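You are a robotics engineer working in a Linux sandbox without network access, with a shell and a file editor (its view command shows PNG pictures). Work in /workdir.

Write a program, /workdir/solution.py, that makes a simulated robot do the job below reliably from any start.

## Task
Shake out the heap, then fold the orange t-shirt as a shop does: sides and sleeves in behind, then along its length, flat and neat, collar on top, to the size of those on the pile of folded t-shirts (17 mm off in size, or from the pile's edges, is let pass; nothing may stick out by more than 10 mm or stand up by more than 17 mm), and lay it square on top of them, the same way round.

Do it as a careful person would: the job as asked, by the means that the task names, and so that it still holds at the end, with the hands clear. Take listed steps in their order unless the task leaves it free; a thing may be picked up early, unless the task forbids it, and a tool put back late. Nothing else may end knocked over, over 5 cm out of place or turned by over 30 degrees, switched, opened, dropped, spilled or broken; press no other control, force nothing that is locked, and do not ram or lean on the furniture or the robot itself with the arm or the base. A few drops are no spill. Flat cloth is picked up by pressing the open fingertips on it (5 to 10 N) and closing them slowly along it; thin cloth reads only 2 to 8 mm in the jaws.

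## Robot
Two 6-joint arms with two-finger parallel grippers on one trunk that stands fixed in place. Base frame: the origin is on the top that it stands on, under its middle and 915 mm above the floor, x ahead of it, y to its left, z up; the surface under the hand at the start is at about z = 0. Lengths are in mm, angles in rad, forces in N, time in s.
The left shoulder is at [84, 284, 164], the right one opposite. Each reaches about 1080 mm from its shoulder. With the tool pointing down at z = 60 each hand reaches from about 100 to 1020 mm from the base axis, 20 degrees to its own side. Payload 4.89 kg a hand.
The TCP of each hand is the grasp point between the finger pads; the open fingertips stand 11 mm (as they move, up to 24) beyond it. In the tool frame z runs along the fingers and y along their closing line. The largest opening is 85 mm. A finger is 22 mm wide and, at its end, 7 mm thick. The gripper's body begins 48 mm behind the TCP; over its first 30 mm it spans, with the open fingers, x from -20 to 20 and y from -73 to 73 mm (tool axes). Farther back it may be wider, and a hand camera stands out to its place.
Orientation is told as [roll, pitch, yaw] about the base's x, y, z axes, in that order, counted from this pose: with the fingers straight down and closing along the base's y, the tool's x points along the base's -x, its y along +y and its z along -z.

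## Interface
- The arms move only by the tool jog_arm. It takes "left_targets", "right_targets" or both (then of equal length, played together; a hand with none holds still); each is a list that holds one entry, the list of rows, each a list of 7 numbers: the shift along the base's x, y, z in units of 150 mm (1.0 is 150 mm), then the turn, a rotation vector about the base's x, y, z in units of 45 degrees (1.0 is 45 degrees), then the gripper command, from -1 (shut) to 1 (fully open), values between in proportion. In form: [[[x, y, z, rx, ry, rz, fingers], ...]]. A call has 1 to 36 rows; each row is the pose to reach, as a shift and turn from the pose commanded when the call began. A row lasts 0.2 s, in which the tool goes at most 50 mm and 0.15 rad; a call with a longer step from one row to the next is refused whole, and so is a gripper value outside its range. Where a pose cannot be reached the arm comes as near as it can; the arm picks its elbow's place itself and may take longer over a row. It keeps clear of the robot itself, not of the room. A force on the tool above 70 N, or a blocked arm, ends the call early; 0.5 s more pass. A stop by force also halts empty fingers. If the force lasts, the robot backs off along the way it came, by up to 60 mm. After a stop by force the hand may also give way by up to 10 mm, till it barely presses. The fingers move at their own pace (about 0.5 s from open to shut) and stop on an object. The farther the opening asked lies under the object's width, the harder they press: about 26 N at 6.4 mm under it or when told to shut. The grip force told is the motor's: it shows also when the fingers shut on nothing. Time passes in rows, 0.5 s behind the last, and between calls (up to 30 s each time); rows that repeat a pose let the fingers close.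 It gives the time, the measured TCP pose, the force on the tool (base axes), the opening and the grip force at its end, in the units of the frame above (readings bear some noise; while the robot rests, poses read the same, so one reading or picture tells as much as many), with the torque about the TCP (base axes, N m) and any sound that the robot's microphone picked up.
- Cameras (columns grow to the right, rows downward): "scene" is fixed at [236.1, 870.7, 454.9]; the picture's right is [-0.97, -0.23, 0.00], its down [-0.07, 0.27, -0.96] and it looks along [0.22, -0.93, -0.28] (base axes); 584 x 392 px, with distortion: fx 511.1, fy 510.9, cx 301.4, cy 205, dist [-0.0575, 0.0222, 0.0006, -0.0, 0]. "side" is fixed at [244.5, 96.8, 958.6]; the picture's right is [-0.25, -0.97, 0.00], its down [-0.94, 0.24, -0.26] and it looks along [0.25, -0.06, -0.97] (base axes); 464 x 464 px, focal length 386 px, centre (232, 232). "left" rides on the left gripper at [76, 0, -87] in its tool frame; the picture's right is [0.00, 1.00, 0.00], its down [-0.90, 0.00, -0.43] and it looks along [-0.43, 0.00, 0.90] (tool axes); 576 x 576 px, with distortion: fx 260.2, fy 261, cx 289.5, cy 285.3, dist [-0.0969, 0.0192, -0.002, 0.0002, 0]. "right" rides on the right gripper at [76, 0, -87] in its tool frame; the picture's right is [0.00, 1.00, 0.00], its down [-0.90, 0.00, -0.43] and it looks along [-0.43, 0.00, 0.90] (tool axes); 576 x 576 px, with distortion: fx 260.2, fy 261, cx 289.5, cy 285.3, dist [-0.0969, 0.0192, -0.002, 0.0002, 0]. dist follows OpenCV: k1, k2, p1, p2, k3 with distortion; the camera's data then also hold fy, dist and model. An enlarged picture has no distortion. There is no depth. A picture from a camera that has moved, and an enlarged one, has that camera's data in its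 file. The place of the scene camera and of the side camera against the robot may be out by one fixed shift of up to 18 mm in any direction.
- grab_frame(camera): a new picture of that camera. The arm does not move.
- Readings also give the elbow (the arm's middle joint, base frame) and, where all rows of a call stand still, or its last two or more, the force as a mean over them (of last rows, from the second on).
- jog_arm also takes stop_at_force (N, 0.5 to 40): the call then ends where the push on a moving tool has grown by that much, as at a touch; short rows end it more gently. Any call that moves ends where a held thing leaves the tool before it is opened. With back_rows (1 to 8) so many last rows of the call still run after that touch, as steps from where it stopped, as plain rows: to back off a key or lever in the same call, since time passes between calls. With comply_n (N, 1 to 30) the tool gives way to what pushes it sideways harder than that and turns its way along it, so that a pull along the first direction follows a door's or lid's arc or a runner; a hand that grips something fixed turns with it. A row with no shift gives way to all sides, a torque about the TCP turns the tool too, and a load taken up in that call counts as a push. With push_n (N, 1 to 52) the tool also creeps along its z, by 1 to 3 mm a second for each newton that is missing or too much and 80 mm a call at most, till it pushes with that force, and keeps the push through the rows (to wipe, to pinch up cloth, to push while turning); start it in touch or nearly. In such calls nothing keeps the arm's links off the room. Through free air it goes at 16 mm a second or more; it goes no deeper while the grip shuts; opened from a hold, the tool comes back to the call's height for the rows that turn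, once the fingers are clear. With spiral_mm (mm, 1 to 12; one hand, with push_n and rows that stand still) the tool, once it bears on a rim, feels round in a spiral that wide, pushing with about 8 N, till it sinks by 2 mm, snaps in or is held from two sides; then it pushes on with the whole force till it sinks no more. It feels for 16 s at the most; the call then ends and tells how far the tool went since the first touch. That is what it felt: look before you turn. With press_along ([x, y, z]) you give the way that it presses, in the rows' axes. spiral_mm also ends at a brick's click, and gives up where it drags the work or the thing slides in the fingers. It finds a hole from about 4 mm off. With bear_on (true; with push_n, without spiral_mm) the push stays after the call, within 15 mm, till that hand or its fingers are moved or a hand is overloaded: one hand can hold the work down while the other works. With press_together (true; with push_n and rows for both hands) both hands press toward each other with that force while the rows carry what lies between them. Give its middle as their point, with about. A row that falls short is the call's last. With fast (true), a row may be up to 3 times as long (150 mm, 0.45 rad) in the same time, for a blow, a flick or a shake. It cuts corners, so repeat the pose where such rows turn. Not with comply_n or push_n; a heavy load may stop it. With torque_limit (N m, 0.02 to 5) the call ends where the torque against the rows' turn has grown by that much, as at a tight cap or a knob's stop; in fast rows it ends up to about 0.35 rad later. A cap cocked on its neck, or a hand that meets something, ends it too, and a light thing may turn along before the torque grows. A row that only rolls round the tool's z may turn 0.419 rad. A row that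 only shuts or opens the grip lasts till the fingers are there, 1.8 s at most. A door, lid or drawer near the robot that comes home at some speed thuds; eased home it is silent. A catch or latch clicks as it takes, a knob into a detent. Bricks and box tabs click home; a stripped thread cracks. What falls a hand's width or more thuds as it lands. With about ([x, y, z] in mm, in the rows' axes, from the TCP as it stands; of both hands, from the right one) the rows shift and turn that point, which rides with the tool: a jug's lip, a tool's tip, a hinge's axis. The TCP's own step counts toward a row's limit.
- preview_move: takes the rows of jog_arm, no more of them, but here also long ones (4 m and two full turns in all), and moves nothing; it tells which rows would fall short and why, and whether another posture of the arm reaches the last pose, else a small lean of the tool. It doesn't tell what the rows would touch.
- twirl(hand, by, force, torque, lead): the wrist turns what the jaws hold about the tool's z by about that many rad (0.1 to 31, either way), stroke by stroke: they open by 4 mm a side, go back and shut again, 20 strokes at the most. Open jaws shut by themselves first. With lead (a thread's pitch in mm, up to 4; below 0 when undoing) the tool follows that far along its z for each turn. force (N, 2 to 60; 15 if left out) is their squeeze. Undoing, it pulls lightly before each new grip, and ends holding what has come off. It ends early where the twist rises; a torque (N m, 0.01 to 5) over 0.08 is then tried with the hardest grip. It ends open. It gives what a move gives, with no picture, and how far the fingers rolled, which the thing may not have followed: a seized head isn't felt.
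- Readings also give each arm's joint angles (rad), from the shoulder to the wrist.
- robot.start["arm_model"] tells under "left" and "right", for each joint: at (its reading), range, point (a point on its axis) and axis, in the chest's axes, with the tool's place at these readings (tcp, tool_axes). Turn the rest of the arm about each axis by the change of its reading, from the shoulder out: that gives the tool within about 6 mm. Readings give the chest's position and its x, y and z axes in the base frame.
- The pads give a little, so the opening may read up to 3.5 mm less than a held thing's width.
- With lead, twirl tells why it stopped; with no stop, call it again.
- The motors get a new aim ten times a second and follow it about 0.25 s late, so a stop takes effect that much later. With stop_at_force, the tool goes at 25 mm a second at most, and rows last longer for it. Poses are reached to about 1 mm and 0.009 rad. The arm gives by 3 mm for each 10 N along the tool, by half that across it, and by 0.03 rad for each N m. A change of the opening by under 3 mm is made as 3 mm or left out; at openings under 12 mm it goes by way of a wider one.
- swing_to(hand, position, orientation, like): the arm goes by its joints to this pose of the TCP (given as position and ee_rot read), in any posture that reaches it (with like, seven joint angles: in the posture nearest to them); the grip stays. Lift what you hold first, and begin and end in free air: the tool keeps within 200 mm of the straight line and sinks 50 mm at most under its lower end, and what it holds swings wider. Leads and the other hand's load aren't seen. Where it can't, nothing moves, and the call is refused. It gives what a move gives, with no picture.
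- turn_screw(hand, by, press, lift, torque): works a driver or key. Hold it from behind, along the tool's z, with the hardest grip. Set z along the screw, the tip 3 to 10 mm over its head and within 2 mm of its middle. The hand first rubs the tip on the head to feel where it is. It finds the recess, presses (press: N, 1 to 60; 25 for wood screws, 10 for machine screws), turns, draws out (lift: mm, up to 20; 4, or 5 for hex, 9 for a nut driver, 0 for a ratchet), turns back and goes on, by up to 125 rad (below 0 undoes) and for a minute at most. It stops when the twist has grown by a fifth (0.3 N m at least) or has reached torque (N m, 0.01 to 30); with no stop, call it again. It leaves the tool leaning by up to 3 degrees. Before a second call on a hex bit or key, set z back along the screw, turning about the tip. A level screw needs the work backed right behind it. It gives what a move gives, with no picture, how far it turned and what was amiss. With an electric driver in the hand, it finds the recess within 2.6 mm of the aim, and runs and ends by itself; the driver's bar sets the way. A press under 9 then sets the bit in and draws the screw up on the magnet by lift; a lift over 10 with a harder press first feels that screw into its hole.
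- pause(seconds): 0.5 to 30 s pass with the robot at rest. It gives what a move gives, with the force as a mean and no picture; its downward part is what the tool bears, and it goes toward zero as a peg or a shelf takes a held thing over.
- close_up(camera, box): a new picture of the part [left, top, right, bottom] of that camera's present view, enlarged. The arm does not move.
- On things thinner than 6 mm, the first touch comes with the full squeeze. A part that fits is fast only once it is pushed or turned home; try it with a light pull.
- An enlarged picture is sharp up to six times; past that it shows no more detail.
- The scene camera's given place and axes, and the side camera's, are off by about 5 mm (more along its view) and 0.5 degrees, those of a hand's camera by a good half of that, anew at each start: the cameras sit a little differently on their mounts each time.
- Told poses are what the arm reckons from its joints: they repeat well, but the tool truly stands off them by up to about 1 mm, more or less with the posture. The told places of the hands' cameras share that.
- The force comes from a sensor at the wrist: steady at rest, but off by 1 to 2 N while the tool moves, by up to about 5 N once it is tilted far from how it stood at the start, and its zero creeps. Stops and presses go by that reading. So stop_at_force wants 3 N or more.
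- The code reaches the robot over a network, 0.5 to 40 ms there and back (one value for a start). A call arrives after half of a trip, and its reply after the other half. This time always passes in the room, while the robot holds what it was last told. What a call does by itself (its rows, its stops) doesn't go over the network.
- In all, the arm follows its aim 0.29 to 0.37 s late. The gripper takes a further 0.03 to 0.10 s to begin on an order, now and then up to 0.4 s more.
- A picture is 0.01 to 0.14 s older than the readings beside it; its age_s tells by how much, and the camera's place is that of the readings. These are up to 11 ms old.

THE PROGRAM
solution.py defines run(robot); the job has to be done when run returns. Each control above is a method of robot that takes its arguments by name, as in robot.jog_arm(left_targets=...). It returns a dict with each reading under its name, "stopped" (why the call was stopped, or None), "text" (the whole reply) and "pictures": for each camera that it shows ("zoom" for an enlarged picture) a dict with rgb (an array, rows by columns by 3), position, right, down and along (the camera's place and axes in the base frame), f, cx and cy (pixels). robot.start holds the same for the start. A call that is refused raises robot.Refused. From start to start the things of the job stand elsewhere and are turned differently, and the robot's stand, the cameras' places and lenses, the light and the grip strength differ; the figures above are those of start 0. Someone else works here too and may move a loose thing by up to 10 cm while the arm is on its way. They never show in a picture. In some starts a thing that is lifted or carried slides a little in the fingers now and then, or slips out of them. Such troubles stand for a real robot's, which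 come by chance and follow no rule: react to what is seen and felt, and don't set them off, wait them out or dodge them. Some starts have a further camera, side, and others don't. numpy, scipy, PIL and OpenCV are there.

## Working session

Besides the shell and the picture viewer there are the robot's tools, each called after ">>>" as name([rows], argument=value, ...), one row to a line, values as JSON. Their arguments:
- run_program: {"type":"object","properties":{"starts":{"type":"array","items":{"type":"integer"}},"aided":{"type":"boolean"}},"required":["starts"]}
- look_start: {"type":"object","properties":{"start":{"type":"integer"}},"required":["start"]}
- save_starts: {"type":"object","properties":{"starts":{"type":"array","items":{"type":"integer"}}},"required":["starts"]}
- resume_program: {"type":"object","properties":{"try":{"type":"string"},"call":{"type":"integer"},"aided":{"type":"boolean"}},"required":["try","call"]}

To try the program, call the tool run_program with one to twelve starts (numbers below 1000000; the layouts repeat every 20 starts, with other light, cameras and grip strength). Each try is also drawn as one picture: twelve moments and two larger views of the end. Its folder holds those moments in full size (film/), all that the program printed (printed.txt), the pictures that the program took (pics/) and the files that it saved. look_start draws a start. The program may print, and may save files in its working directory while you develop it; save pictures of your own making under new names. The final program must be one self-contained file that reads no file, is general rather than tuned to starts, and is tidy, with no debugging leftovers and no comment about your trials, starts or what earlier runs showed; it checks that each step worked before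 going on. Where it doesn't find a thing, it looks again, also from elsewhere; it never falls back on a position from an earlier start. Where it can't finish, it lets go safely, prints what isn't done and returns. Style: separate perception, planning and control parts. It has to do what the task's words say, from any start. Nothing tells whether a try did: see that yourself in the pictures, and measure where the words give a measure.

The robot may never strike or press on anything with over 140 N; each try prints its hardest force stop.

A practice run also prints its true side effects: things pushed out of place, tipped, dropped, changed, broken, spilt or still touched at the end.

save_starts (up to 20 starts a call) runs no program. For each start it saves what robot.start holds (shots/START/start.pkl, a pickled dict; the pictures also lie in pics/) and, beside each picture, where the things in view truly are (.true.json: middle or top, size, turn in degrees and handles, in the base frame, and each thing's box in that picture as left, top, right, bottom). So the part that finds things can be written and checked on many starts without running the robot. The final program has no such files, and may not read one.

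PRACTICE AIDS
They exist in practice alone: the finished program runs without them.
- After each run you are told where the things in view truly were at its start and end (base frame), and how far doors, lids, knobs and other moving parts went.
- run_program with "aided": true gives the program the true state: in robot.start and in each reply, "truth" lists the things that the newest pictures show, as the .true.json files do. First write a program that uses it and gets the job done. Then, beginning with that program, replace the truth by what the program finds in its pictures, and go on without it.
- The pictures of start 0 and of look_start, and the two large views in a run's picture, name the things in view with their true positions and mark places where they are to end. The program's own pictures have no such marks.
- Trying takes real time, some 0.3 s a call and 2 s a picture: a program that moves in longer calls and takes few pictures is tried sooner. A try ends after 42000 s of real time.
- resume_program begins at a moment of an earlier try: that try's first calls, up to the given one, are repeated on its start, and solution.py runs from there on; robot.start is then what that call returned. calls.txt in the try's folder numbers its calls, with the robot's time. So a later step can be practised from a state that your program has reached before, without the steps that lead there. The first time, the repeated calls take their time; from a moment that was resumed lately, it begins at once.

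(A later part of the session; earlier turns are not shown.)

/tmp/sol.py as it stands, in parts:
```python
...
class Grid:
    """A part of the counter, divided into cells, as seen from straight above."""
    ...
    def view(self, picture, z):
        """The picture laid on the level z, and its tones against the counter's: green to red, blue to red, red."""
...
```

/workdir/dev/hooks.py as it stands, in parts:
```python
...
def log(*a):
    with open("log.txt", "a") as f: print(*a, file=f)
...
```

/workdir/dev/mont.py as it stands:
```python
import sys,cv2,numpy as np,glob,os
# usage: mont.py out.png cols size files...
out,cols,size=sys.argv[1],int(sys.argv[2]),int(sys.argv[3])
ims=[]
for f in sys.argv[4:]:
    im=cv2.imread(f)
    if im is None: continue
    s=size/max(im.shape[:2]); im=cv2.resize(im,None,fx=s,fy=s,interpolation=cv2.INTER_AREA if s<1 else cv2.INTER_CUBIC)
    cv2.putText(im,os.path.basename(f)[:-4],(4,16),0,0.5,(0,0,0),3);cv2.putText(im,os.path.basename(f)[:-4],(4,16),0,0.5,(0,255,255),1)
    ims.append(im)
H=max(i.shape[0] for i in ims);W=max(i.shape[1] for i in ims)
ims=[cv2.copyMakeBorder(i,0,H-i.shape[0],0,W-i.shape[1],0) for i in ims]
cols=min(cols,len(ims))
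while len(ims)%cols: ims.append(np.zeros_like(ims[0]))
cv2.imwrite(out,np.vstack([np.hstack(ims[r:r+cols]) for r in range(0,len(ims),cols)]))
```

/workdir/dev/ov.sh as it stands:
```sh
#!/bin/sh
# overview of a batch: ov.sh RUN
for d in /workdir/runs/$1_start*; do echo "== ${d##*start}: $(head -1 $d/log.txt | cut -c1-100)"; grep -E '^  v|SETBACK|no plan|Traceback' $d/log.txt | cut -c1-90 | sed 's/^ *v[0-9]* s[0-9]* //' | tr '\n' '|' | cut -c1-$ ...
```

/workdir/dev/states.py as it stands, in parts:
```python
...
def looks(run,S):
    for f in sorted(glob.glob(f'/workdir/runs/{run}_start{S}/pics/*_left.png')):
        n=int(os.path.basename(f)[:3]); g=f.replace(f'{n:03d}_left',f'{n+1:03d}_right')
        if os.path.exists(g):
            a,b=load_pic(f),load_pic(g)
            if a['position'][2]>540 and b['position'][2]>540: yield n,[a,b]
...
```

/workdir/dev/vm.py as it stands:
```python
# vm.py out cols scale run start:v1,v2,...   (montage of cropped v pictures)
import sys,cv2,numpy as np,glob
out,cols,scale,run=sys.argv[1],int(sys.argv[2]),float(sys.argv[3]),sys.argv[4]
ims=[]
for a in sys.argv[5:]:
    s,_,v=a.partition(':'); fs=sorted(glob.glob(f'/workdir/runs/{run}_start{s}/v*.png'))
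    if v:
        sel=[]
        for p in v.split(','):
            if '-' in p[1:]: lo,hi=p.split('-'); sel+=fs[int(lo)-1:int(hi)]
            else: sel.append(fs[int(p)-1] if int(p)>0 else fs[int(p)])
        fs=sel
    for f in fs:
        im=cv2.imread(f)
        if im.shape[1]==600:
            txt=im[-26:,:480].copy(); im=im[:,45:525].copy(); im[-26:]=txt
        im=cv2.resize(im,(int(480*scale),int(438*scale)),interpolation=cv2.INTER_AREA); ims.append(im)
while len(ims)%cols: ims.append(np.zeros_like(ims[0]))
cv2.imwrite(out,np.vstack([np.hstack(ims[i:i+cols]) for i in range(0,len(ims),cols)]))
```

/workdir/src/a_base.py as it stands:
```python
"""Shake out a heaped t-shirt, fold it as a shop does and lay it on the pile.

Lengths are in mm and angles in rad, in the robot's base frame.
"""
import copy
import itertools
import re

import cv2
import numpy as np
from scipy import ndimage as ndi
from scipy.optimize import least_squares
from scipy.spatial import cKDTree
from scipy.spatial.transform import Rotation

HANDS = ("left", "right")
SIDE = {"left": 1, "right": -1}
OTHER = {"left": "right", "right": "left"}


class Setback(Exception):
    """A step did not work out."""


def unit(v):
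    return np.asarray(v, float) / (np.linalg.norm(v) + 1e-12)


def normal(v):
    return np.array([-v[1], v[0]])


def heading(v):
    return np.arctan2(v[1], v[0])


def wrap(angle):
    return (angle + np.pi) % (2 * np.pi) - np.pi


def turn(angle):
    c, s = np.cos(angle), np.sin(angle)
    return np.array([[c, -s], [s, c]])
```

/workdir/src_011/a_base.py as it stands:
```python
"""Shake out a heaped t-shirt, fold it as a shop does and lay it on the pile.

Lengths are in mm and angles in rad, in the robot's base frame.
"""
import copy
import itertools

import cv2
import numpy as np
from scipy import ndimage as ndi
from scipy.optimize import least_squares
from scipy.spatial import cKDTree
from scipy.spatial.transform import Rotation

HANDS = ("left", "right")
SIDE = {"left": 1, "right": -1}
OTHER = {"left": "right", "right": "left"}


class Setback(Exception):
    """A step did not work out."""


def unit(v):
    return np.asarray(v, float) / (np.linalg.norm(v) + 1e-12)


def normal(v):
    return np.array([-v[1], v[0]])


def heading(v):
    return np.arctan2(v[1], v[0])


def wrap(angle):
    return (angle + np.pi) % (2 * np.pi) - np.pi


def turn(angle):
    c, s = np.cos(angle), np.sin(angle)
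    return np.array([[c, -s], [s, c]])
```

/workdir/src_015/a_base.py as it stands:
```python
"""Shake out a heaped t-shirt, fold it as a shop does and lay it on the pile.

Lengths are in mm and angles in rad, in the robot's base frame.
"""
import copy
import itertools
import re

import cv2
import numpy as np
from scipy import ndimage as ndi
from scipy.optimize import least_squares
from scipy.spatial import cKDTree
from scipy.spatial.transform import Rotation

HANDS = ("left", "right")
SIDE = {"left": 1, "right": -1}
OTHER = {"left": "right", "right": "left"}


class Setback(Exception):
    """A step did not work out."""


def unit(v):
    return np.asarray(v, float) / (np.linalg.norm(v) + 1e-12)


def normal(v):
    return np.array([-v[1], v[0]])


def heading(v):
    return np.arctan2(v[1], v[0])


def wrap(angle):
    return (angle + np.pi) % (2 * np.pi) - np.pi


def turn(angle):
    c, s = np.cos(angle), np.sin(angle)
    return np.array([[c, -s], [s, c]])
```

View /tmp/m.png

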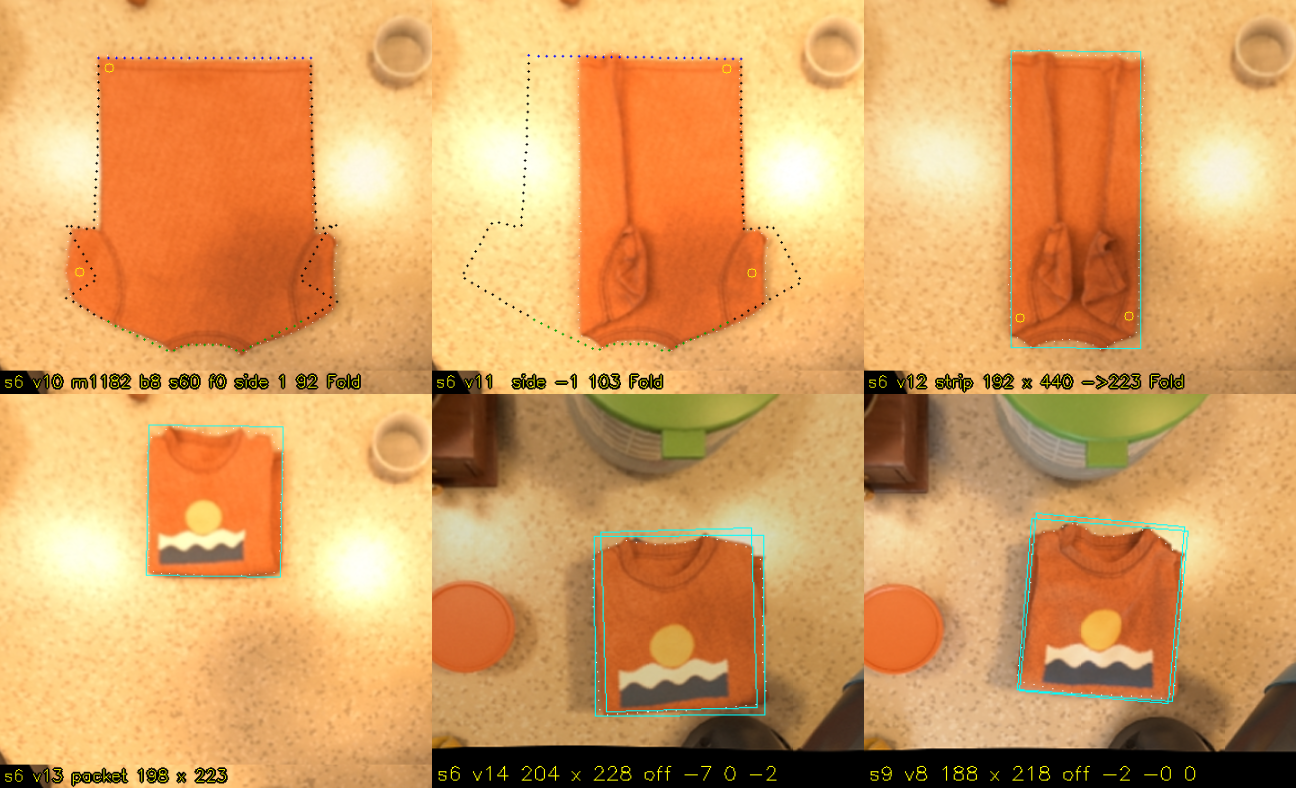

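```bash
cd /workdir && cat dev/scans.py dev/relief.py; python3 dev/mont.py /tmp/m.png 4 330 runs/016_start{6,9,4,13}/packet_relief.png runs/016_start{6,9,4,13}/laid_relief.png; python3 -c "
import cv2;print(cv2.imread('/workdir/runs/016_start6/laid_relief.png').shape, cv2.imread('/tmp/m.png').shape)"
```

```text
# scans.py out run names(comma) starts... : relief montage
import sys,pickle,os
__name__='x'; exec(open('/workdir/dev/relief.py').read())
out,run,names=sys.argv[1:4]; rows=[]
for name in names.split(','):
    ims=[]
    for S in sys.argv[4:]:
        f=f'/workdir/runs/{run}_start{S}/{name}.pkl'; cache=f[:-4]+'_relief.png'
        if not os.path.exists(f): ims.append(np.zeros((560,280,3),np.uint8)); continue
        if not os.path.exists(cache):
            m,P=pickle.load(open(f,'rb')); lo=42 if m[2]>40 else 0
            z,c,rgb,pts=sweep(P,m[:2],140,np.arange(-3,lo+62,1.0),win=3.0)
            z=ndi.median_filter(z,7); r=rgb.astype(float)
            k=ndi.binary_erosion(ndi.binary_fill_holes(ndi.binary_closing((r[...,0]>1.65*r[...,1]),iterations=3)),iterations=5)&(c>0.35)&(z>lo+2)
            q=np.percentile(z[k],[50,90,99.5])-lo if k.sum()>100 else np.zeros(3)
            cv2.imwrite(cache,show(z,c,rgb,lo,f's{S} {name} {q.round().astype(int)}'))
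        ims.append(cv2.imread(cache))
    rows.append(np.hstack(ims))
cv2.imwrite(out,np.vstack(rows))
import sys,json,glob,numpy as np,cv2
exec(open('/workdir/src/a_base.py').read()+open('/workdir/src/b_cam.py').read())
def load_pic(path):
    p = json.load(open(path[:-4] + ".json")); p["rgb"] = cv2.imread(path)[:, :, ::-1].copy()
    return p
def sweep(pictures, middle, half, levels, cell=1.0, win=4.0):
    n=int(2*half/cell); pts=np.asarray(middle,float)+half-cell*np.moveaxis(np.indices((n,n)),0,-1)
    greys=[np.log(p['rgb'].astype(np.float32).sum(-1)+10) for p in pictures]
    blur=lambda a,s: cv2.GaussianBlur(a,(0,0),s/cell)
    scores=[]
    for z in levels:
        vs=[]
        for p,g in zip(pictures,greys):
            px=project(p,np.dstack([pts,np.full((n,n),z)])).astype(np.float32)
            v=cv2.remap(g,px[...,0],px[...,1],cv2.INTER_LINEAR,borderMode=cv2.BORDER_REPLICATE)
            v=blur(v,0.8)-blur(v,3.0); vs.append(v/np.sqrt(blur(v*v,3.0)+1e-5))
        scores.append(blur(np.mean([a*b for a,b in itertools.combinations(vs,2)],0),win))
    s=np.array(scores); k=s.argmax(0); z=np.asarray(levels)[k]
    px=project(pictures[0],np.dstack([pts,z])).astype(np.float32)
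    rgb=cv2.remap(pictures[0]['rgb'],px[...,0],px[...,1],cv2.INTER_LINEAR)
    return z,s.max(0),rgb,pts
def show(z,c,rgb,lo,text=''):
    im=cv2.applyColorMap(np.clip((z-lo)*255/50,0,255).astype(np.uint8),cv2.COLORMAP_TURBO)
    im[c<0.25]//=3
    out=np.vstack([rgb[:,:,::-1],im]).copy()
    cv2.putText(out,text,(3,14),0,0.45,(0,0,0),3); cv2.putText(out,text,(3,14),0,0.45,(255,255,255),1)
    return out
if __name__=='__main__':
    ims=[]
    for s in (2,4,16,6):
        fs=sorted(glob.glob(f'/workdir/runs/011_start{s}/pics/*zoom.png'))[-3:-1]
        P=[load_pic(f) for f in fs]
        z,c,rgb,pts=sweep(P,(280,520),160,np.arange(-4,104,1.5))
        ims.append(show(z,c,rgb,42,f's{s}'))
        m=(c>0.3)&(z>46)&(rgb[...,0]>1.7*rgb[...,1]); print(s,np.percentile(z[m],[5,25,50,75,95,99.5]),np.median(c[m]))
    cv2.imwrite('/tmp/m.png',np.hstack(ims))
(560, 280, 3) (660, 660, 3)
```

```bash
cd /workdir && python3 dev/scans.py /tmp/m.png 016 packet,laid 6 9 4 13 10
```

```text
(no output)
```

View /tmp/m.png

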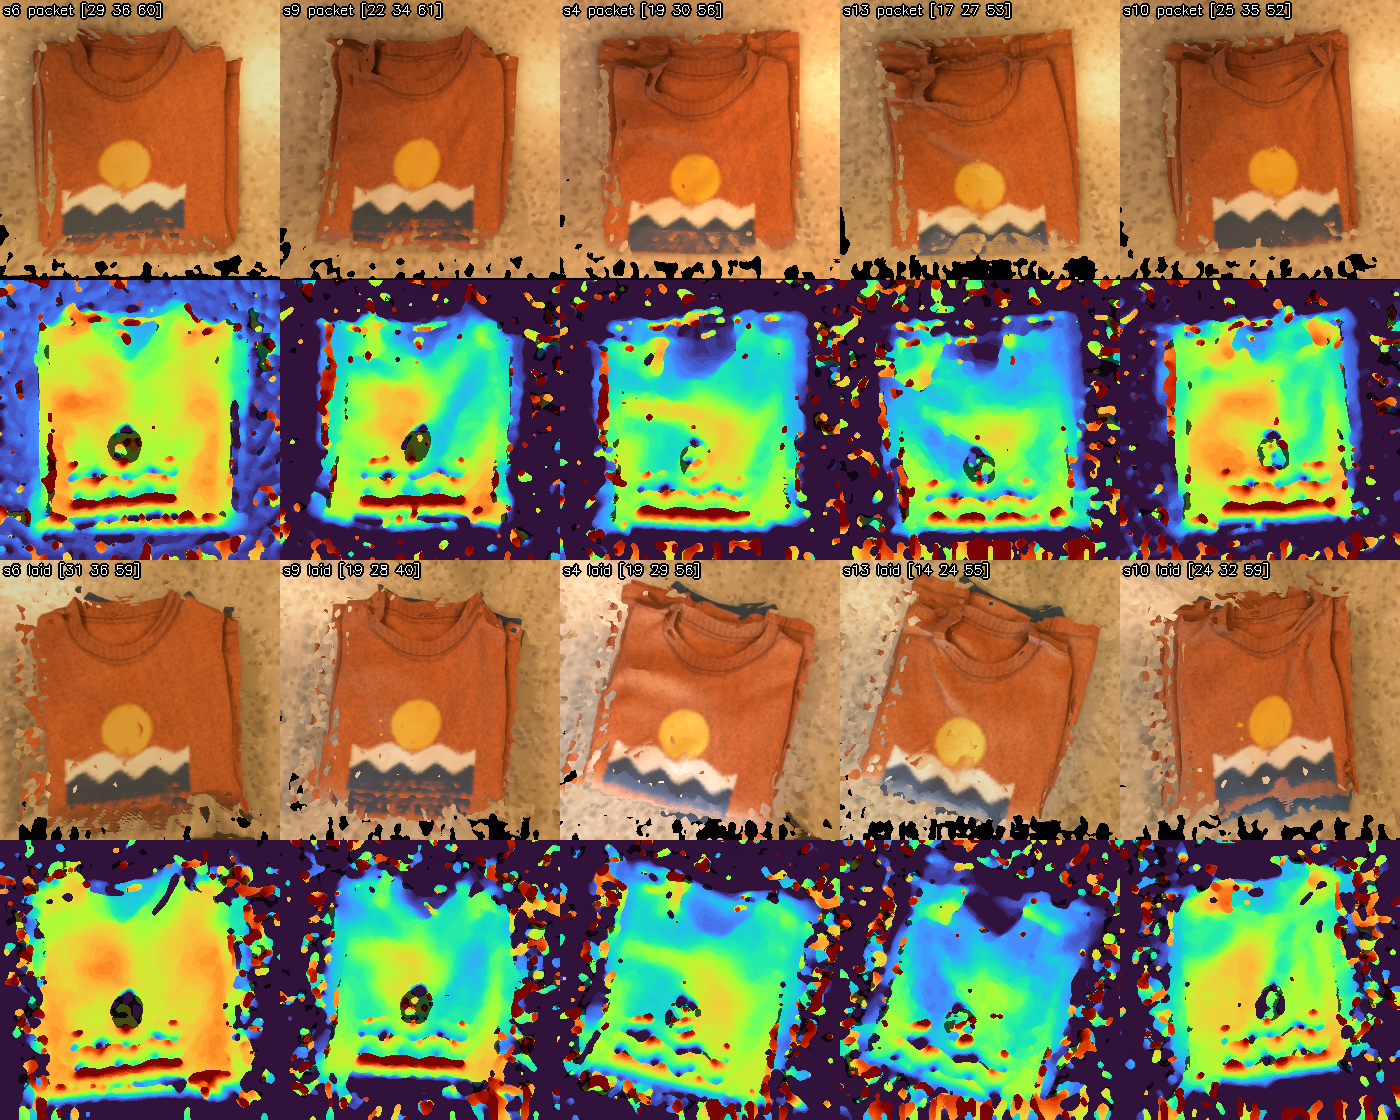

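```bash
cd /workdir && python3 dev/vm.py /tmp/a.png 5 0.6 016 5:1-10 6:3-4,6,8,9 && python3 dev/vm.py /tmp/b.png 5 0.6 015 6:6-8 4:5-6 && python3 -c "
import cv2,numpy as np
cv2.imwrite('/tmp/m.png',np.vstack([cv2.imread('/tmp/a.png'),cv2.imread('/tmp/b.png')]))"; sh dev/ov.sh 016 420
```

```text
== 0: rise 0.75 wipe 0.0 rest 16.0 bite 22.0 (0.14, 0.22)
v1  Dangle|v2  h320 12 [-1  0]|v3 m1038 b102 s77 f0 h416 3 [1 0]|v4 m1194 b8 s50 f0 side 1 90 Fold|SETBACK-retry grip|SETBACK stopped in row 4 (right hand): the held thing left the tool; the commanded pose is|

== 10: rise 0.45 wipe 0.0 rest 22.0 bite 27.0 (0.16, 0.22)
v1  Dangle|v2  h320 8 [-1  0]|v3 m822 b143 s109 f0 h416 2 [1 0]|v4 m1386 b6 s59 f0 side 1 90 Fold|v5  side -1 81 Fold|v6 strip 174 x 437 ->218 Fold|v7 packet 182 x 209|v8 185 x 210 off 5 -1 0|

== 11: rise 0.28 wipe 0.0 rest 22.0 bite 22.0 (0.14, 0.22)
v1  Dangle|v2  h320 11 [-1  0]|v3 m972 b64 s50 f0 h416 4 [1 0]|v4 m1200 b13 s59 f0 side 1 90 Fold|v5  side -1 88 Fold|v6 strip 190 x 437 ->220 Fold|v7 packet 200 x 211|v8 203 x 241 off -16 8 -8|

== 13: rise 0.28 wipe 20.0 rest 22.0 bite 27.0 (0.16, 0.22)
v1  Dangle|v2  h320 6 [-1  0]|v3 m828 b136 s99 f0 h416 -1 [1 0]|v4 m1230 b5 s48 f1 h416 75 [0 1]|v5 m1248 b5 s54 f1 h416 106 [1 0]|v6 m930 b38 s82 f0 h416 3 [1 0]|v7 m1320 b7 s56 f0 side 1 91 Fold|v8  side -1 90 Fold|v9 strip 184 x 444 ->222 Fold|v10 packet 192 x 214|v11 189 x 205 off 2 -1 -3|

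== 15: rise 0.28 wipe 20.0 rest 16.0 bite 17.0 (0.14, 0.22)
v1  Dangle|v2  h320 -3 [-1  0]|v3 m798 b141 s102 f0 h416 0 [1 0]|v4 m1374 b6 s57 f0 side 1 91 Fold|v5  side -1 88 Fold|v6 strip 181 x 439 ->221 Fold|v7 packet 189 x 219|    no plan|SETBACK the arms cannot reach the shirt|

== 16: rise 0.75 wipe 20.0 rest 22.0 bite 17.0 (0.14, 0.22)
v1  Dangle|v2  h320 2 [-1  0]|v3 m672 b197 s76 f0 h380 -57 [0 1]|v4 m960 b13 s83 f1 h416 -80 [1 0]|v5 m1116 b16 s65 f0 h416 -3 [1 0]|v6 m1152 b19 s64 f0 side 1 90 Fold|v7  side -1 95 Fold|v8 strip 188 x 439 ->221 Fold|v9 packet 200 x 215|    no plan|SETBACK the arms cannot reach the shirt|

== 2: rise 0.45 wipe 0.0 rest 16.0 bite 17.0 (0.14, 0.22)
v1  Dangle|v2  h320 -3 [-1  0]|v3 m660 b193 s80 f0 h380 -55 [0 1]|v4 m1074 b20 s67 f1 h416 -81 [1 0]|v5 m906 b24 s39 f0 h416 -3 [1 0]|v6 m1182 b12 s62 f0 side 1 91 Fold|v7  side -1 95 Fold|v8 strip 191 x 446 ->219 Fold|v9 packet 198 x 220|    no plan|SETBACK the arms cannot reach the shirt|

== 4: rise 0.28 wipe 0.0 rest 16.0 bite 22.0 (0.1, 0.12)
v1  Dangle|v2  h320 -11 [-1  0]|v3 m822 b165 s51 f0 h380 -58 [0 1]|v4 m654 b29 s80 f0 h380 -3 [0 1]|v5 m900 b14 s85 f0 h416 98 [1 0]|v6 m1212 b10 s60 f0 side 1 91 Fold|v7  side -1 97 Fold|v8 strip 185 x 429 ->222 Fold|v9 packet 194 x 211|v10 201 x 202 off 2 3 -3|

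== 5: rise 0.75 wipe 0.0 rest 22.0 bite 22.0 (0.1, 0.12)
v1  Dangle|v2  h320 5 [-1  0]|v3 m744 b159 s98 f1 h394 134 [0 1]|    no plan|v4 m516 b72 s103 f1 Dangle|v5  h320 9 [-1  0]|v6 m390 b176 s179 f1 Dangle|SETBACK stopped in row 5 (right hand): the force on the tool passed its limit at 70 N (the|v7 m432 b178 s179 f1 Dangle|SETBACK out of reach|    no plan|SETBACK the arms cannot reach the shirt|    no plan|SETBACK the arms cannot reach the shirt|    no plan|SETBACK the a

== 6: rise 0.45 wipe 20.0 rest 22.0 bite 22.0 (0.1, 0.12)
v1  Dangle|v2  h320 7 [-1  0]|v3 m756 b163 s103 f0 h389 -50 [0 1]|    no plan|v4 m534 b37 s117 f0 Dangle|v5  h320 -6 [-1  0]|v6 m444 b180 s143 f0 Dangle|v7  h320 -1 [-1  0]|v8 m846 b205 s29 f0 h380 44 [0 1]|v9 m966 b15 s59 f0 h416 97 [1 0]|v10 m1182 b8 s60 f0 side 1 92 Fold|v11  side -1 103 Fold|v12 strip 192 x 440 ->223 Fold|v13 packet 198 x 223|v14 204 x 228 off -7 0 -2|

== 7: rise 0.75 wipe 20.0 rest 16.0 bite 27.0 (0.16, 0.22)
v1  Dangle|v2  h320 2 [-1  0]|v3 m786 b143 s106 f0 h416 -3 [1 0]|v4 m1158 b9 s23 f1 h416 75 [0 1]|v5 m1368 b6 s39 f1 h416 108 [1 0]|v6 m1098 b20 s51 f0 h416 -3 [1 0]|v7 m1056 b18 s61 f0 side 1 92 Fold|v8  side -1 90 Fold|v9 strip 193 x 445 ->225 Fold|v10 packet 200 x 230|v11 221 x 216 off 13 -17 -5|

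== 9: rise 0.45 wipe 20.0 rest 16.0 bite 22.0 (0.14, 0.22)
v1  Dangle|v2  h320 5 [-1  0]|v3 m990 b120 s83 f0 h416 2 [1 0]|v4 m1308 b3 s52 f0 side 1 90 Fold|v5  side -1 89 Fold|v6 strip 180 x 438 ->219 Fold|v7 packet 187 x 212|v8 188 x 218 off -2 -0 0|
```

View /tmp/m.png

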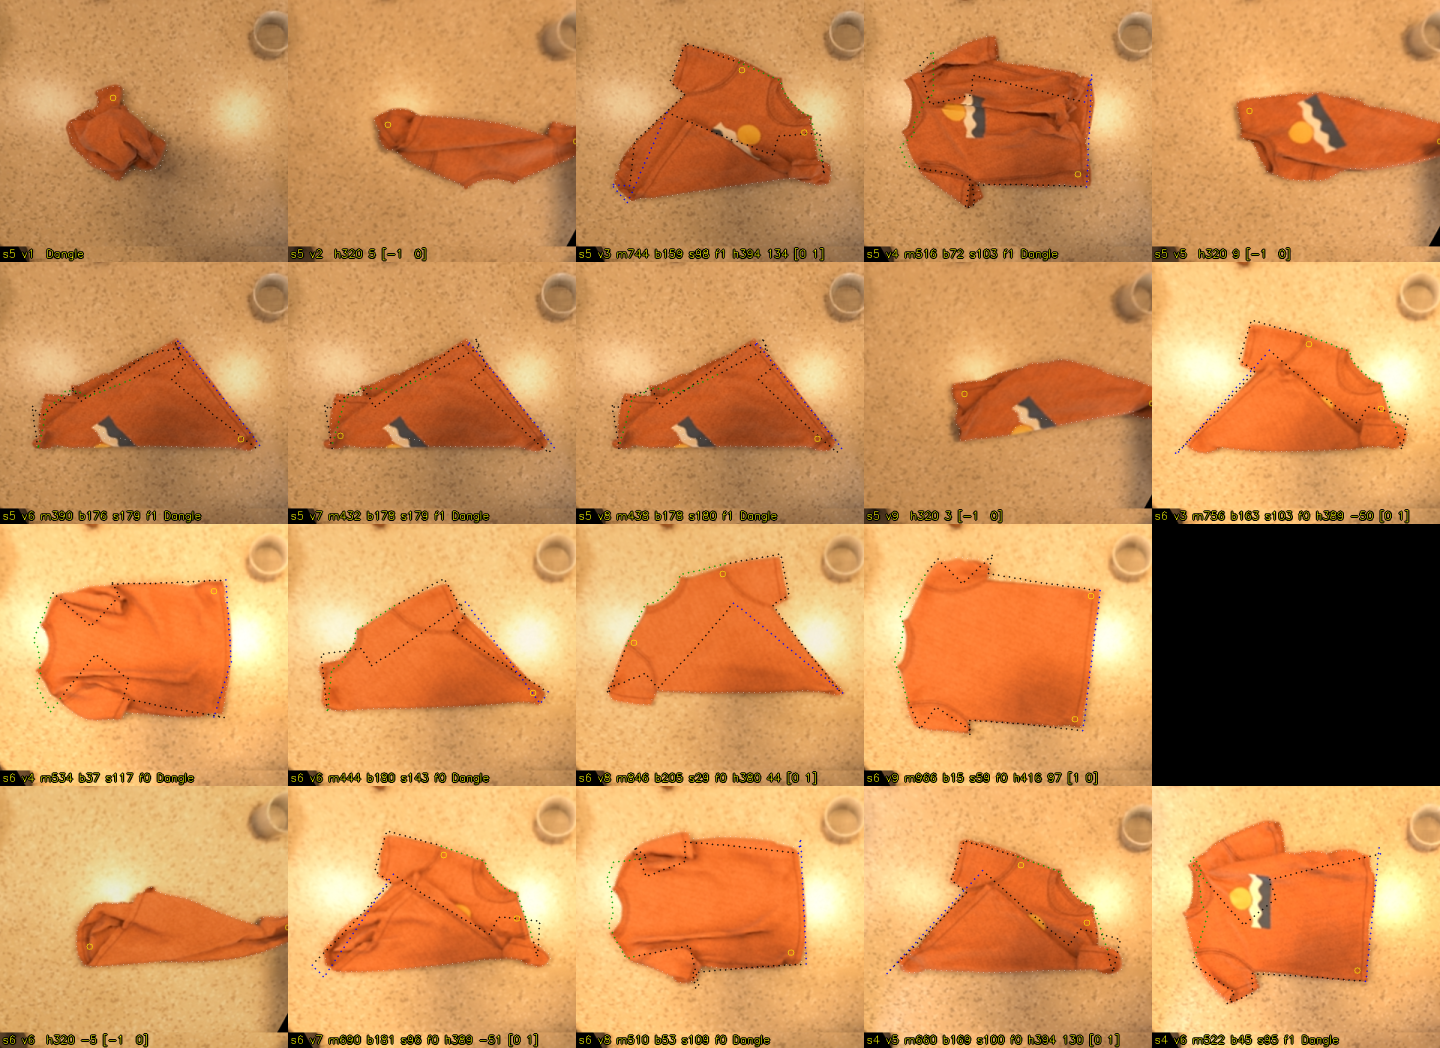

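```bash
cd /workdir && sed -n '/v6 s5/,$p' runs/016_start5/log.txt | cut -c1-330 | head -40; grep -n -E '^ ?(5[0-9]|6[0-9])' runs/016_start5/calls.txt | cut -c1-200 | head -24
```

```text
  v6 s5 v6 m390 b176 s179 f1 Dangle
    truth [[255, -216, 11], [441, -67, 2], [339, 248, 3], [440, -10, 1]] neck [319.0, 200.0, 2.0] open 0.5 top 38.0 hull [[471, -51, 14], [348, 242, 3], [230, 253, 12], [238, -228, 10]]
    !! 55 jog_arm 90.6 stopped in row 5 (right hand): the force on the tool passed its limit at 70 N (the readings are from after the stop); the commanded pose is now the me
SETBACK stopped in row 5 (right hand): the force on the tool passed its limit at 70 N (the readings are from after the stop); the commanded pose is now the measured one
    !! 61 preview None  right hand would fall short: row 1, 2, 3, 4 (row 1: joint 6 at its end (1 is at the shoulder); short by 126.0 mm and 0.576 rad; another posture of the arm reaches the las
    preview refuses
    !! 62 preview None  every row is in reach
    room 14 {'right': 30}
  v7 s5 v7 m432 b178 s179 f1 Dangle
    truth [[254, -222, 11], [440, -70, 2], [339, 242, 3], [437, -12, 1]] neck [319.0, 195.0, 2.0] open 0.5 top 38.0 hull [[470, -53, 13], [349, 236, 3], [229, 246, 12], [236, -231, 6]]
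    !! 63 jog_arm 98.0  right hand out of reach, approached as far as the arm can: row 5 (row 5: the arm would meet the other arm; short by 14.0 mm and 0.017 rad)
SETBACK out of reach
    !! 69 preview None  left hand would fall short: row 4, 5, 6, 7, 8, 9, 10, 11, 12 (row 4: the arm would meet the other arm; short by 439.0 mm and 2.164 rad; another posture of the arm reaches
    preview refuses
    !! 70 preview None  left hand would fall short: row 4, 5, 6, 7, 8, 9, 10, 11 (row 4: the arm would meet the other arm; short by 40.0 mm and 0.052 rad; another posture of the arm reaches the 
    preview refuses
    !! 71 preview None  left hand would fall short: row 4, 5, 6, 7, 8, 9, 10, 11 (row 4: the arm would meet the other arm; short by 242.0 mm and 0.506 rad; another posture of the arm reaches the
    preview refuses
    !! 72 preview None  left hand would fall short: row 4, 5, 6, 7, 8, 9, 10, 11 (row 4: the arm would meet the other arm; short by 71.0 mm and 0.436 rad; another posture of the arm reaches the 
    preview refuses
    !! 73 preview None  left hand would fall short: row 4, 5, 6, 7, 8, 9, 10, 11 (row 4: the arm would meet the other arm; short by 39.0 mm and 0.087 rad; another posture of the arm reaches the 
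    preview refuses
    !! 74 preview None  left hand would fall short: row 4, 5, 6, 7, 8, 9, 10, 11 (row 4: the arm would meet the other arm; short by 36.0 mm and 0.122 rad; another posture of the arm reaches the 
    preview refuses
    !! 75 preview None  left hand would fall short: row 4, 5, 6, 7, 8, 9, 10, 11, 12 (row 4: the arm would meet the other arm; short by 440.0 mm and 1.693 rad; another posture of the arm reaches
    preview refuses
    no plan
SETBACK the arms cannot reach the shirt
    !! 80 preview None  left hand would fall short: row 4, 5, 6, 7, 8, 9, 10, 11, 12 (row 4: the arm would meet the other arm; short by 436.0 mm and 2.129 rad; another posture of the arm reaches
    preview refuses
    !! 81 preview None  left hand would fall short: row 4, 5, 6, 7, 8, 9, 10, 11, 12 (row 4: the arm would meet the other arm; short by 439.0 mm and 1.99 rad; another posture of the arm reaches 
    preview refuses
    !! 82 preview None  left hand would fall short: row 4, 5, 6, 7, 8, 9, 10, 11, 12 (row 4: the arm would meet the other arm; short by 256.0 mm and 0.541 rad; another posture of the arm reaches
    preview refuses
    !! 83 preview None  left hand would fall short: row 4, 5, 6, 7, 8, 9, 10, 11 (row 4: the arm would meet the other arm; short by 71.0 mm and 0.419 rad; another posture of the arm reaches the 
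    preview refuses
    !! 84 preview None  left hand would fall short: row 4, 5, 6, 7, 8, 9, 10, 11, 12 (row 4: the arm would meet the other arm; short by 432.0 mm and 1.71 rad; another posture of the arm reaches 
    preview refuses
    !! 85 preview None  left hand would fall short: row 4, 5, 6, 7, 8, 9, 10, 11 (row 4: the arm would meet the other arm; short by 39.0 mm and 0.07 rad; another posture of the arm reaches the l
    preview refuses
50:50 86.0 s grab_frame
51:51 86.0 s grab_frame
52:52 87.2 s preview_move
53:53 87.4 s preview_move
54:54 89.1 s jog_arm
55:55 90.6 s jog_arm
56:56 91.6 s pause
57:57 92.8 s jog_arm
58:58 94.5 s jog_arm
59:59 94.5 s grab_frame
60:60 94.5 s grab_frame
61:61 96.0 s preview_move
62:62 96.1 s preview_move
63:63 98.0 s jog_arm
64:64 99.0 s pause
65:65 100.2 s jog_arm
66:66 101.9 s jog_arm
67:67 101.9 s grab_frame
68:68 101.9 s grab_frame
69:69 103.4 s preview_move
```

```bash
cd /workdir && grep -B6 'v6 s5' runs/016_start5/log.txt | cut -c1-250; ls runs/016_start5/film runs/016_start5/pics | tr '\n' ' ' | cut -c1-1500; sed -n '/no plan/,$p' runs/016_start5/log.txt | grep -v 'preview' | cut -c1-250 | tail -22
```

```text
[hold] t=77.4 real=1240 L [389, 234, 419] F[-0.1, -0.4, -0.7] w4.0 R [390, -215, 419] F[-0.2, 0.1, -0.3] w2.4
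[hold] t=82.4 real=1357 L [245, 235, 33] F[0.9, 0.0, 2.2] w4.0 R [245, -216, 32] F[0.5, 0.3, 0.3] w2.4
    !! 52 preview None  right hand would fall short: row 1, 2, 3, 4 (row 1: joint 6 at its end (1 is at the shoulder); short by 133.0 mm and 0.611 rad; another posture of the arm reaches the las
    preview refuses
    !! 53 preview None  every row is in reach
    room 18 {'right': 1}
  v6 s5 v6 m390 b176 s179 f1 Dangle
runs/016_start5/film: 00_0s.png 01_12s.png 02_27s.png 03_39s.png 04_54s.png 05_64s.png 06_76s.png 07_89s.png 08_100s.png 09_112s.png 10_127s.png 11_142s.png  runs/016_start5/pics: 000_left.json 000_left.png 000_right.json 000_right.png 000_scene.json 000_scene.png 000_side.json 000_side.png 002_left.json 002_left.png 004_left.json 004_left.png 012_left.json 012_left.png 013_right.json 013_right.png 020_left.json 020_left.png 030_left.json 030_left.png 031_right.json 031_right.png 044_left.json 044_left.png 045_right.json 045_right.png 053_left.json 053_left.png 063_left.json 063_left.png 064_right.json 064_right.png 074_left.json 074_left.png 075_right.json 075_right.png 083_left.json 083_left.png 084_right.json 084_right.png 095_left.json 095_left.png 096_right.json 096_right.png 105_left.json 105_left.png 106_right.json 106_right.png 119_left.json 119_left.png 120_right.json 120_right.png 130_left.json 130_left.png 
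  v7 s5 v7 m432 b178 s179 f1 Dangle
    truth [[254, -222, 11], [440, -70, 2], [339, 242, 3], [437, -12, 1]] neck [319.0, 195.0, 2.0] open 0.5 top 38.0 hull [[470, -53, 13], [349, 236, 3], [229, 246, 12], [236, -231, 6]]
    !! 63 jog_arm 98.0  right hand out of reach, approached as far as the arm can: row 5 (row 5: the arm would meet the other arm; short by 14.0 mm and 0.017 rad)
SETBACK out of reach
    no plan
SETBACK the arms cannot reach the shirt
    no plan
SETBACK the arms cannot reach the shirt
    no plan
SETBACK the arms cannot reach the shirt
    room 28 {'right': 19}
  v8 s5 v8 m438 b178 s180 f1 Dangle
    truth [[254, -222, 11], [440, -70, 2], [339, 242, 3], [437, -12, 1]] neck [319.0, 195.0, 2.0] open 0.5 top 38.0 hull [[470, -53, 13], [349, 236, 3], [229, 246, 12], [236, -231, 6]]
[pinched] t=120.0 real=1627 L [380, 430, 430] F[0.1, 0.1, -0.2] w84.8 R [253, -198, 26] F[0.7, -2.3, 6.7] w5.5
[hold] t=126.0 real=1729 L [380, 430, 430] F[0.3, 0.5, -0.3] w84.8 R [330, -300, 59] F[0.5, 0.3, 0.0] w2.9
    room 21 {'left': -24, 'right': 0}
  v9 s5 v9  h320 3 [-1  0]
    truth [[321, -300, 54], [339, -152, 4], [361, 148, 10], [311, -26, 1]] neck [328.0, 93.0, 2.0] open 0.37 top 54.0 hull [[359, -292, 35], [372, 146, 10], [247, 132, 19], [303, -308, 41]]
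[pinched] t=131.5 real=1840 L [353, 120, 27] F[0.1, 1.1, 4.5] w2.4 R [330, -300, 60] F[0.3, 0.2, -0.4] w2.9
[hold] t=133.5 real=1879 L [390, 229, 419] F[0.0, -0.5, -0.7] w2.4 R [390, -208, 418] F[0.4, 0.5, -0.8] w2.9
[hold] t=138.6 real=1971 L [245, 229, 32] F[0.4, -0.6, 0.5] w2.4 R [244, -209, 32] F[0.4, 0.4, 1.2] w2.9
SETBACK the shirt does not lie flat
```

View /workdir/runs/016_start5/film.png

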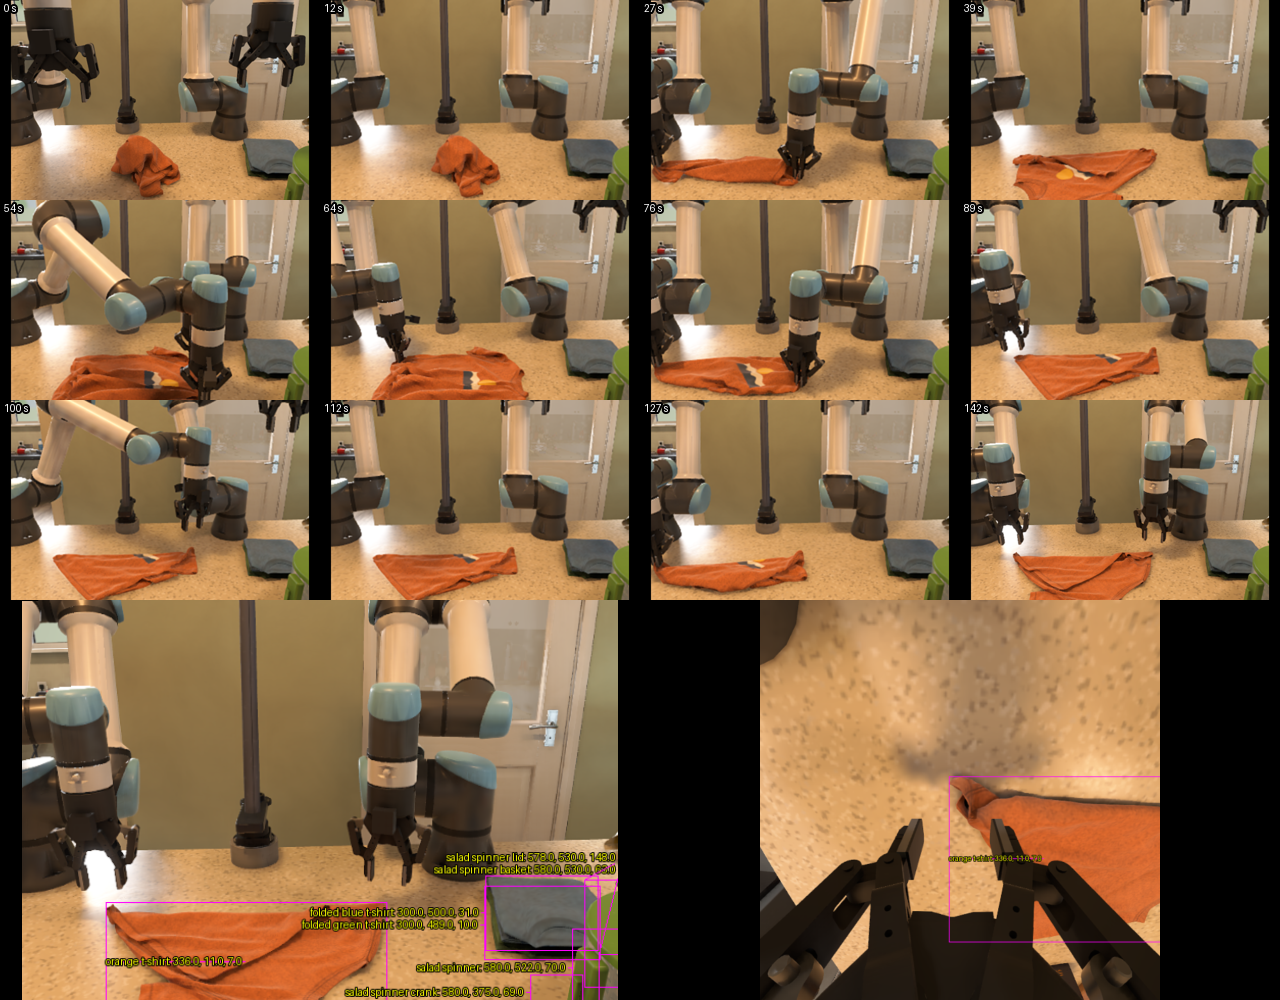

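```bash
cd /workdir && cat > dev/sidestat.py <<'E'
import re,sys,glob,numpy as np
for run in sys.argv[1:]:
  for d in sorted(glob.glob(f'/workdir/runs/{run}_start*')):
    T=open(d+'/log.txt').read()
    S=[(eval(a),eval(b)) for a,b in re.findall(r'sides (\[.*?\]) (\[.*?\])',T)]
    H=[int(x) for x in re.findall(r'side -?1 (\d+)',T)]; W=[eval(w) for w in re.findall(r'widths (\[.*?\])',T)]
    if len(S)>1 and W and len(H)>1:
        l=np.array(S[1][0]); w=np.array(W[0])
        print(run,d.split('start')[1].rjust(2),'edge',S[0][0][0],S[0][0][4],'/',S[1][1][0],S[1][1][4],'aim',H[:2],'L err',l-H[0],'R err',w-l-H[1],'w',w, 'pk', W[1] if len(W)>1 else '')
E
python3 dev/sidestat.py 016
```

```text
016 10 edge 160 192 / 157 200 aim [90, 81] L err [ 8 13  9  8  4  0] R err [ 2 -3 -1 -6 -4 -6] w [181 181 179 173 171 165] pk [182, 182, 182, 184, 183, 183]
016 11 edge 160 194 / 144 200 aim [90, 88] L err [11 11  6  1 -1 -3] R err [ 9 13  9 10  8  8] w [198 202 193 189 185 183] pk [0, 0, 104, 202, 204, 202]
016 13 edge 159 200 / 157 200 aim [91, 90] L err [ 9  6  1 -2 -5 -6] R err [4 3 2 3 4 2] w [194 190 184 182 180 177] pk [0, 0, 192, 193, 193, 195]
016 15 edge 159 192 / 155 200 aim [91, 88] L err [ 5  5  3  1 -1 -5] R err [ 4  4  1 -1  0  3] w [188 188 183 179 178 177] pk [0, 0, 190, 190, 190, 187]
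016 16 edge 153 200 / 156 200 aim [90, 95] L err [  9   6  -2  -7 -11 -16] R err [-3  4  8 12 11 10] w [191 195 191 190 185 179] pk [197, 205, 203, 201, 201, 200]
016  2 edge 157 185 / 157 200 aim [91, 95] L err [-8 -7 -5 -5 -1  1] R err [10 12  9 11 11 11] w [188 191 190 192 196 198] pk [0, 0, 200, 198, 200, 193]
016  4 edge 162 200 / 157 200 aim [91, 97] L err [-5 -2 -4 -6 -8 -7] R err [10  7  3  3  3  0] w [193 193 187 185 183 181] pk [0, 0, 193, 195, 195, 199]
016  6 edge 160 200 / 156 198 aim [92, 103] L err [ -7  -8 -13 -12 -13 -12] R err [11  8 11 10  9  8] w [199 195 193 193 191 191] pk [194, 195, 197, 199, 205, 201]
016  7 edge 159 200 / 159 200 aim [92, 90] L err [ 6  7  4  2 -5 -6] R err [ 9  8 11 13 14 13] w [197 197 197 197 191 189] pk [198, 205, 201, 201, 201, 183]
016  9 edge 158 193 / 157 200 aim [90, 89] L err [ 9  6  3 -2 -7 -8] R err [2 1 0 3 2 3] w [190 186 182 180 174 174] pk [178, 189, 187, 189, 189, 189]
```

```bash
cd /workdir && cat src/*.py > /tmp/sol.py && cat > /tmp/t.py <<'E'
import sys
sys.argv=['x','016']; __name__='x'
exec(open('/workdir/dev/states.py').read())
G=Grid((60,760),(-400,400)); ims=[]
for S in (0,2,7,10,11,16):
    n,P=next(looks('016',S)); col=[]
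    V=[G.view(p,40.0) for p in P]
    col.append(((V[0][0].astype(int)+V[1][0])//2).astype(np.uint8)[:,:,::-1])
    b=np.minimum(*[cv2.GaussianBlur(v[1][...,1],(0,0),1.5) for v in V])
    col.append(cv2.applyColorMap(np.clip(128+b*400,0,255).astype(np.uint8),cv2.COLORMAP_TURBO))
    d=np.minimum(*[np.linalg.norm(cv2.GaussianBlur(v[1],(0,0),1.5)*[2,1,0.3],axis=-1) for v in V])
    col.append(cv2.applyColorMap(np.clip(d*500,0,255).astype(np.uint8),cv2.COLORMAP_TURBO))
    ims.append(cv2.resize(np.vstack(col),None,fx=0.6,fy=0.6,interpolation=cv2.INTER_AREA))
cv2.imwrite('/tmp/m.png',np.hstack(ims))
E
python3 /tmp/t.py
```

```text
(no output)
```

View /tmp/m.png

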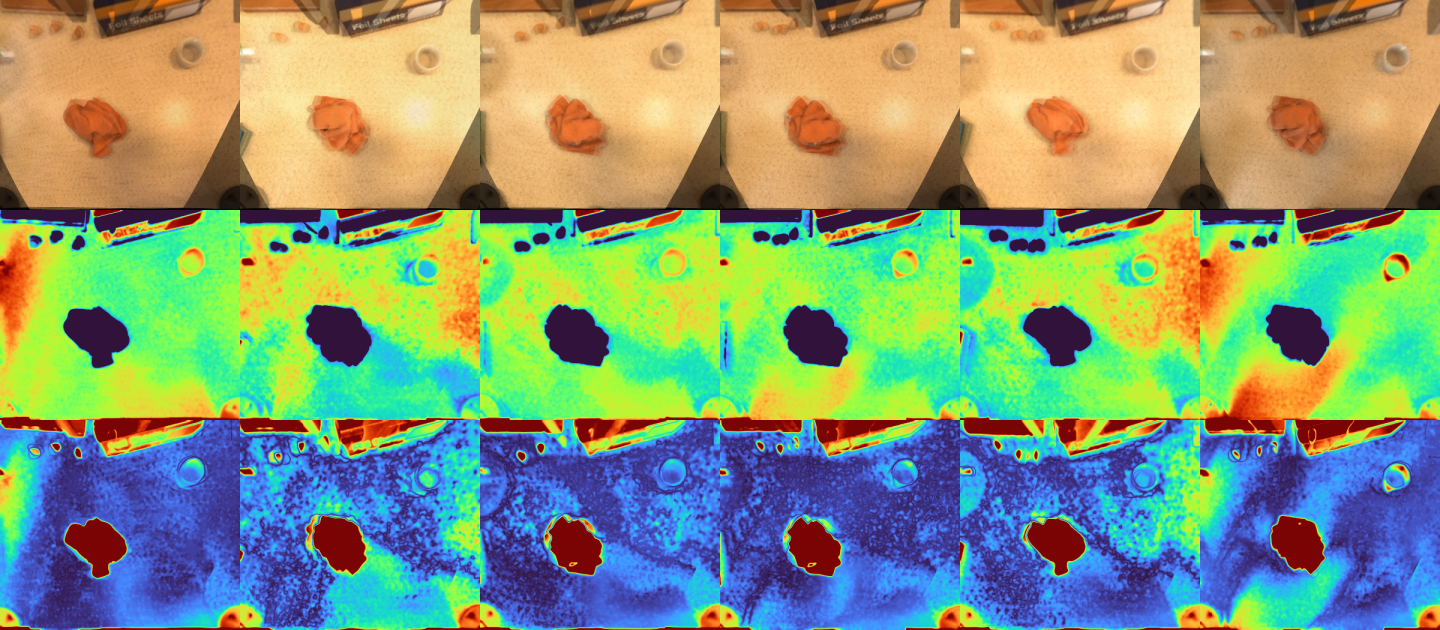

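```bash
cd /workdir && cat > /tmp/t.py <<'E'
import sys
sys.argv=['x','016']; __name__='x'
exec(open('/workdir/dev/states.py').read())
G=Grid((380,760),(-400,400)); ims=[]
def slopes(v):
    t=np.log(v[0]+3.0)
    return np.concatenate([ndi.gaussian_filter(t,(1.3,1.3,0),order=o) for o in ((1,0,0),(0,1,0))],-1)
for S in (0,2,7,10,11,16,4,9,13,15,5,6):
    n,P=next(looks('016',S)); col=[]
    best=0
    for z in (30,38,46,54):
        V=[G.view(p,z) for p in P]; a,b=map(slopes,V)
        m=np.minimum(np.linalg.norm(a,axis=-1),np.linalg.norm(b,axis=-1))*((a*b).sum(-1)>0)
        best=np.maximum(best,m)
    med=np.median(best)
    col.append(cv2.applyColorMap(np.clip(best*2500,0,255).astype(np.uint8),cv2.COLORMAP_TURBO))
    k=best>0.04
    lab,c=ndi.label(k,np.ones((3,3))); k=np.isin(lab,np.nonzero(np.bincount(lab.ravel())>25)[0])&k
    im=V[0][0][:,:,::-1].copy(); im[k]=(255,0,0); col.append(im); print(S,round(med,4),end='; ')
    ims.append(cv2.resize(np.vstack(col),None,fx=0.6,fy=0.6,interpolation=cv2.INTER_AREA))
cv2.imwrite('/tmp/m.png',np.vstack([np.hstack(ims[:6]),np.hstack(ims[6:])]))
E
python3 /tmp/t.py
```

```text
0 0.0204; 2 0.0171; 7 0.0184; 10 0.0212; 11 0.017; 16 0.0194; 4 0.0182; 9 0.0181; 13 0.0172; 15 0.0211; 5 0.0201; 6 0.0173; 
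```

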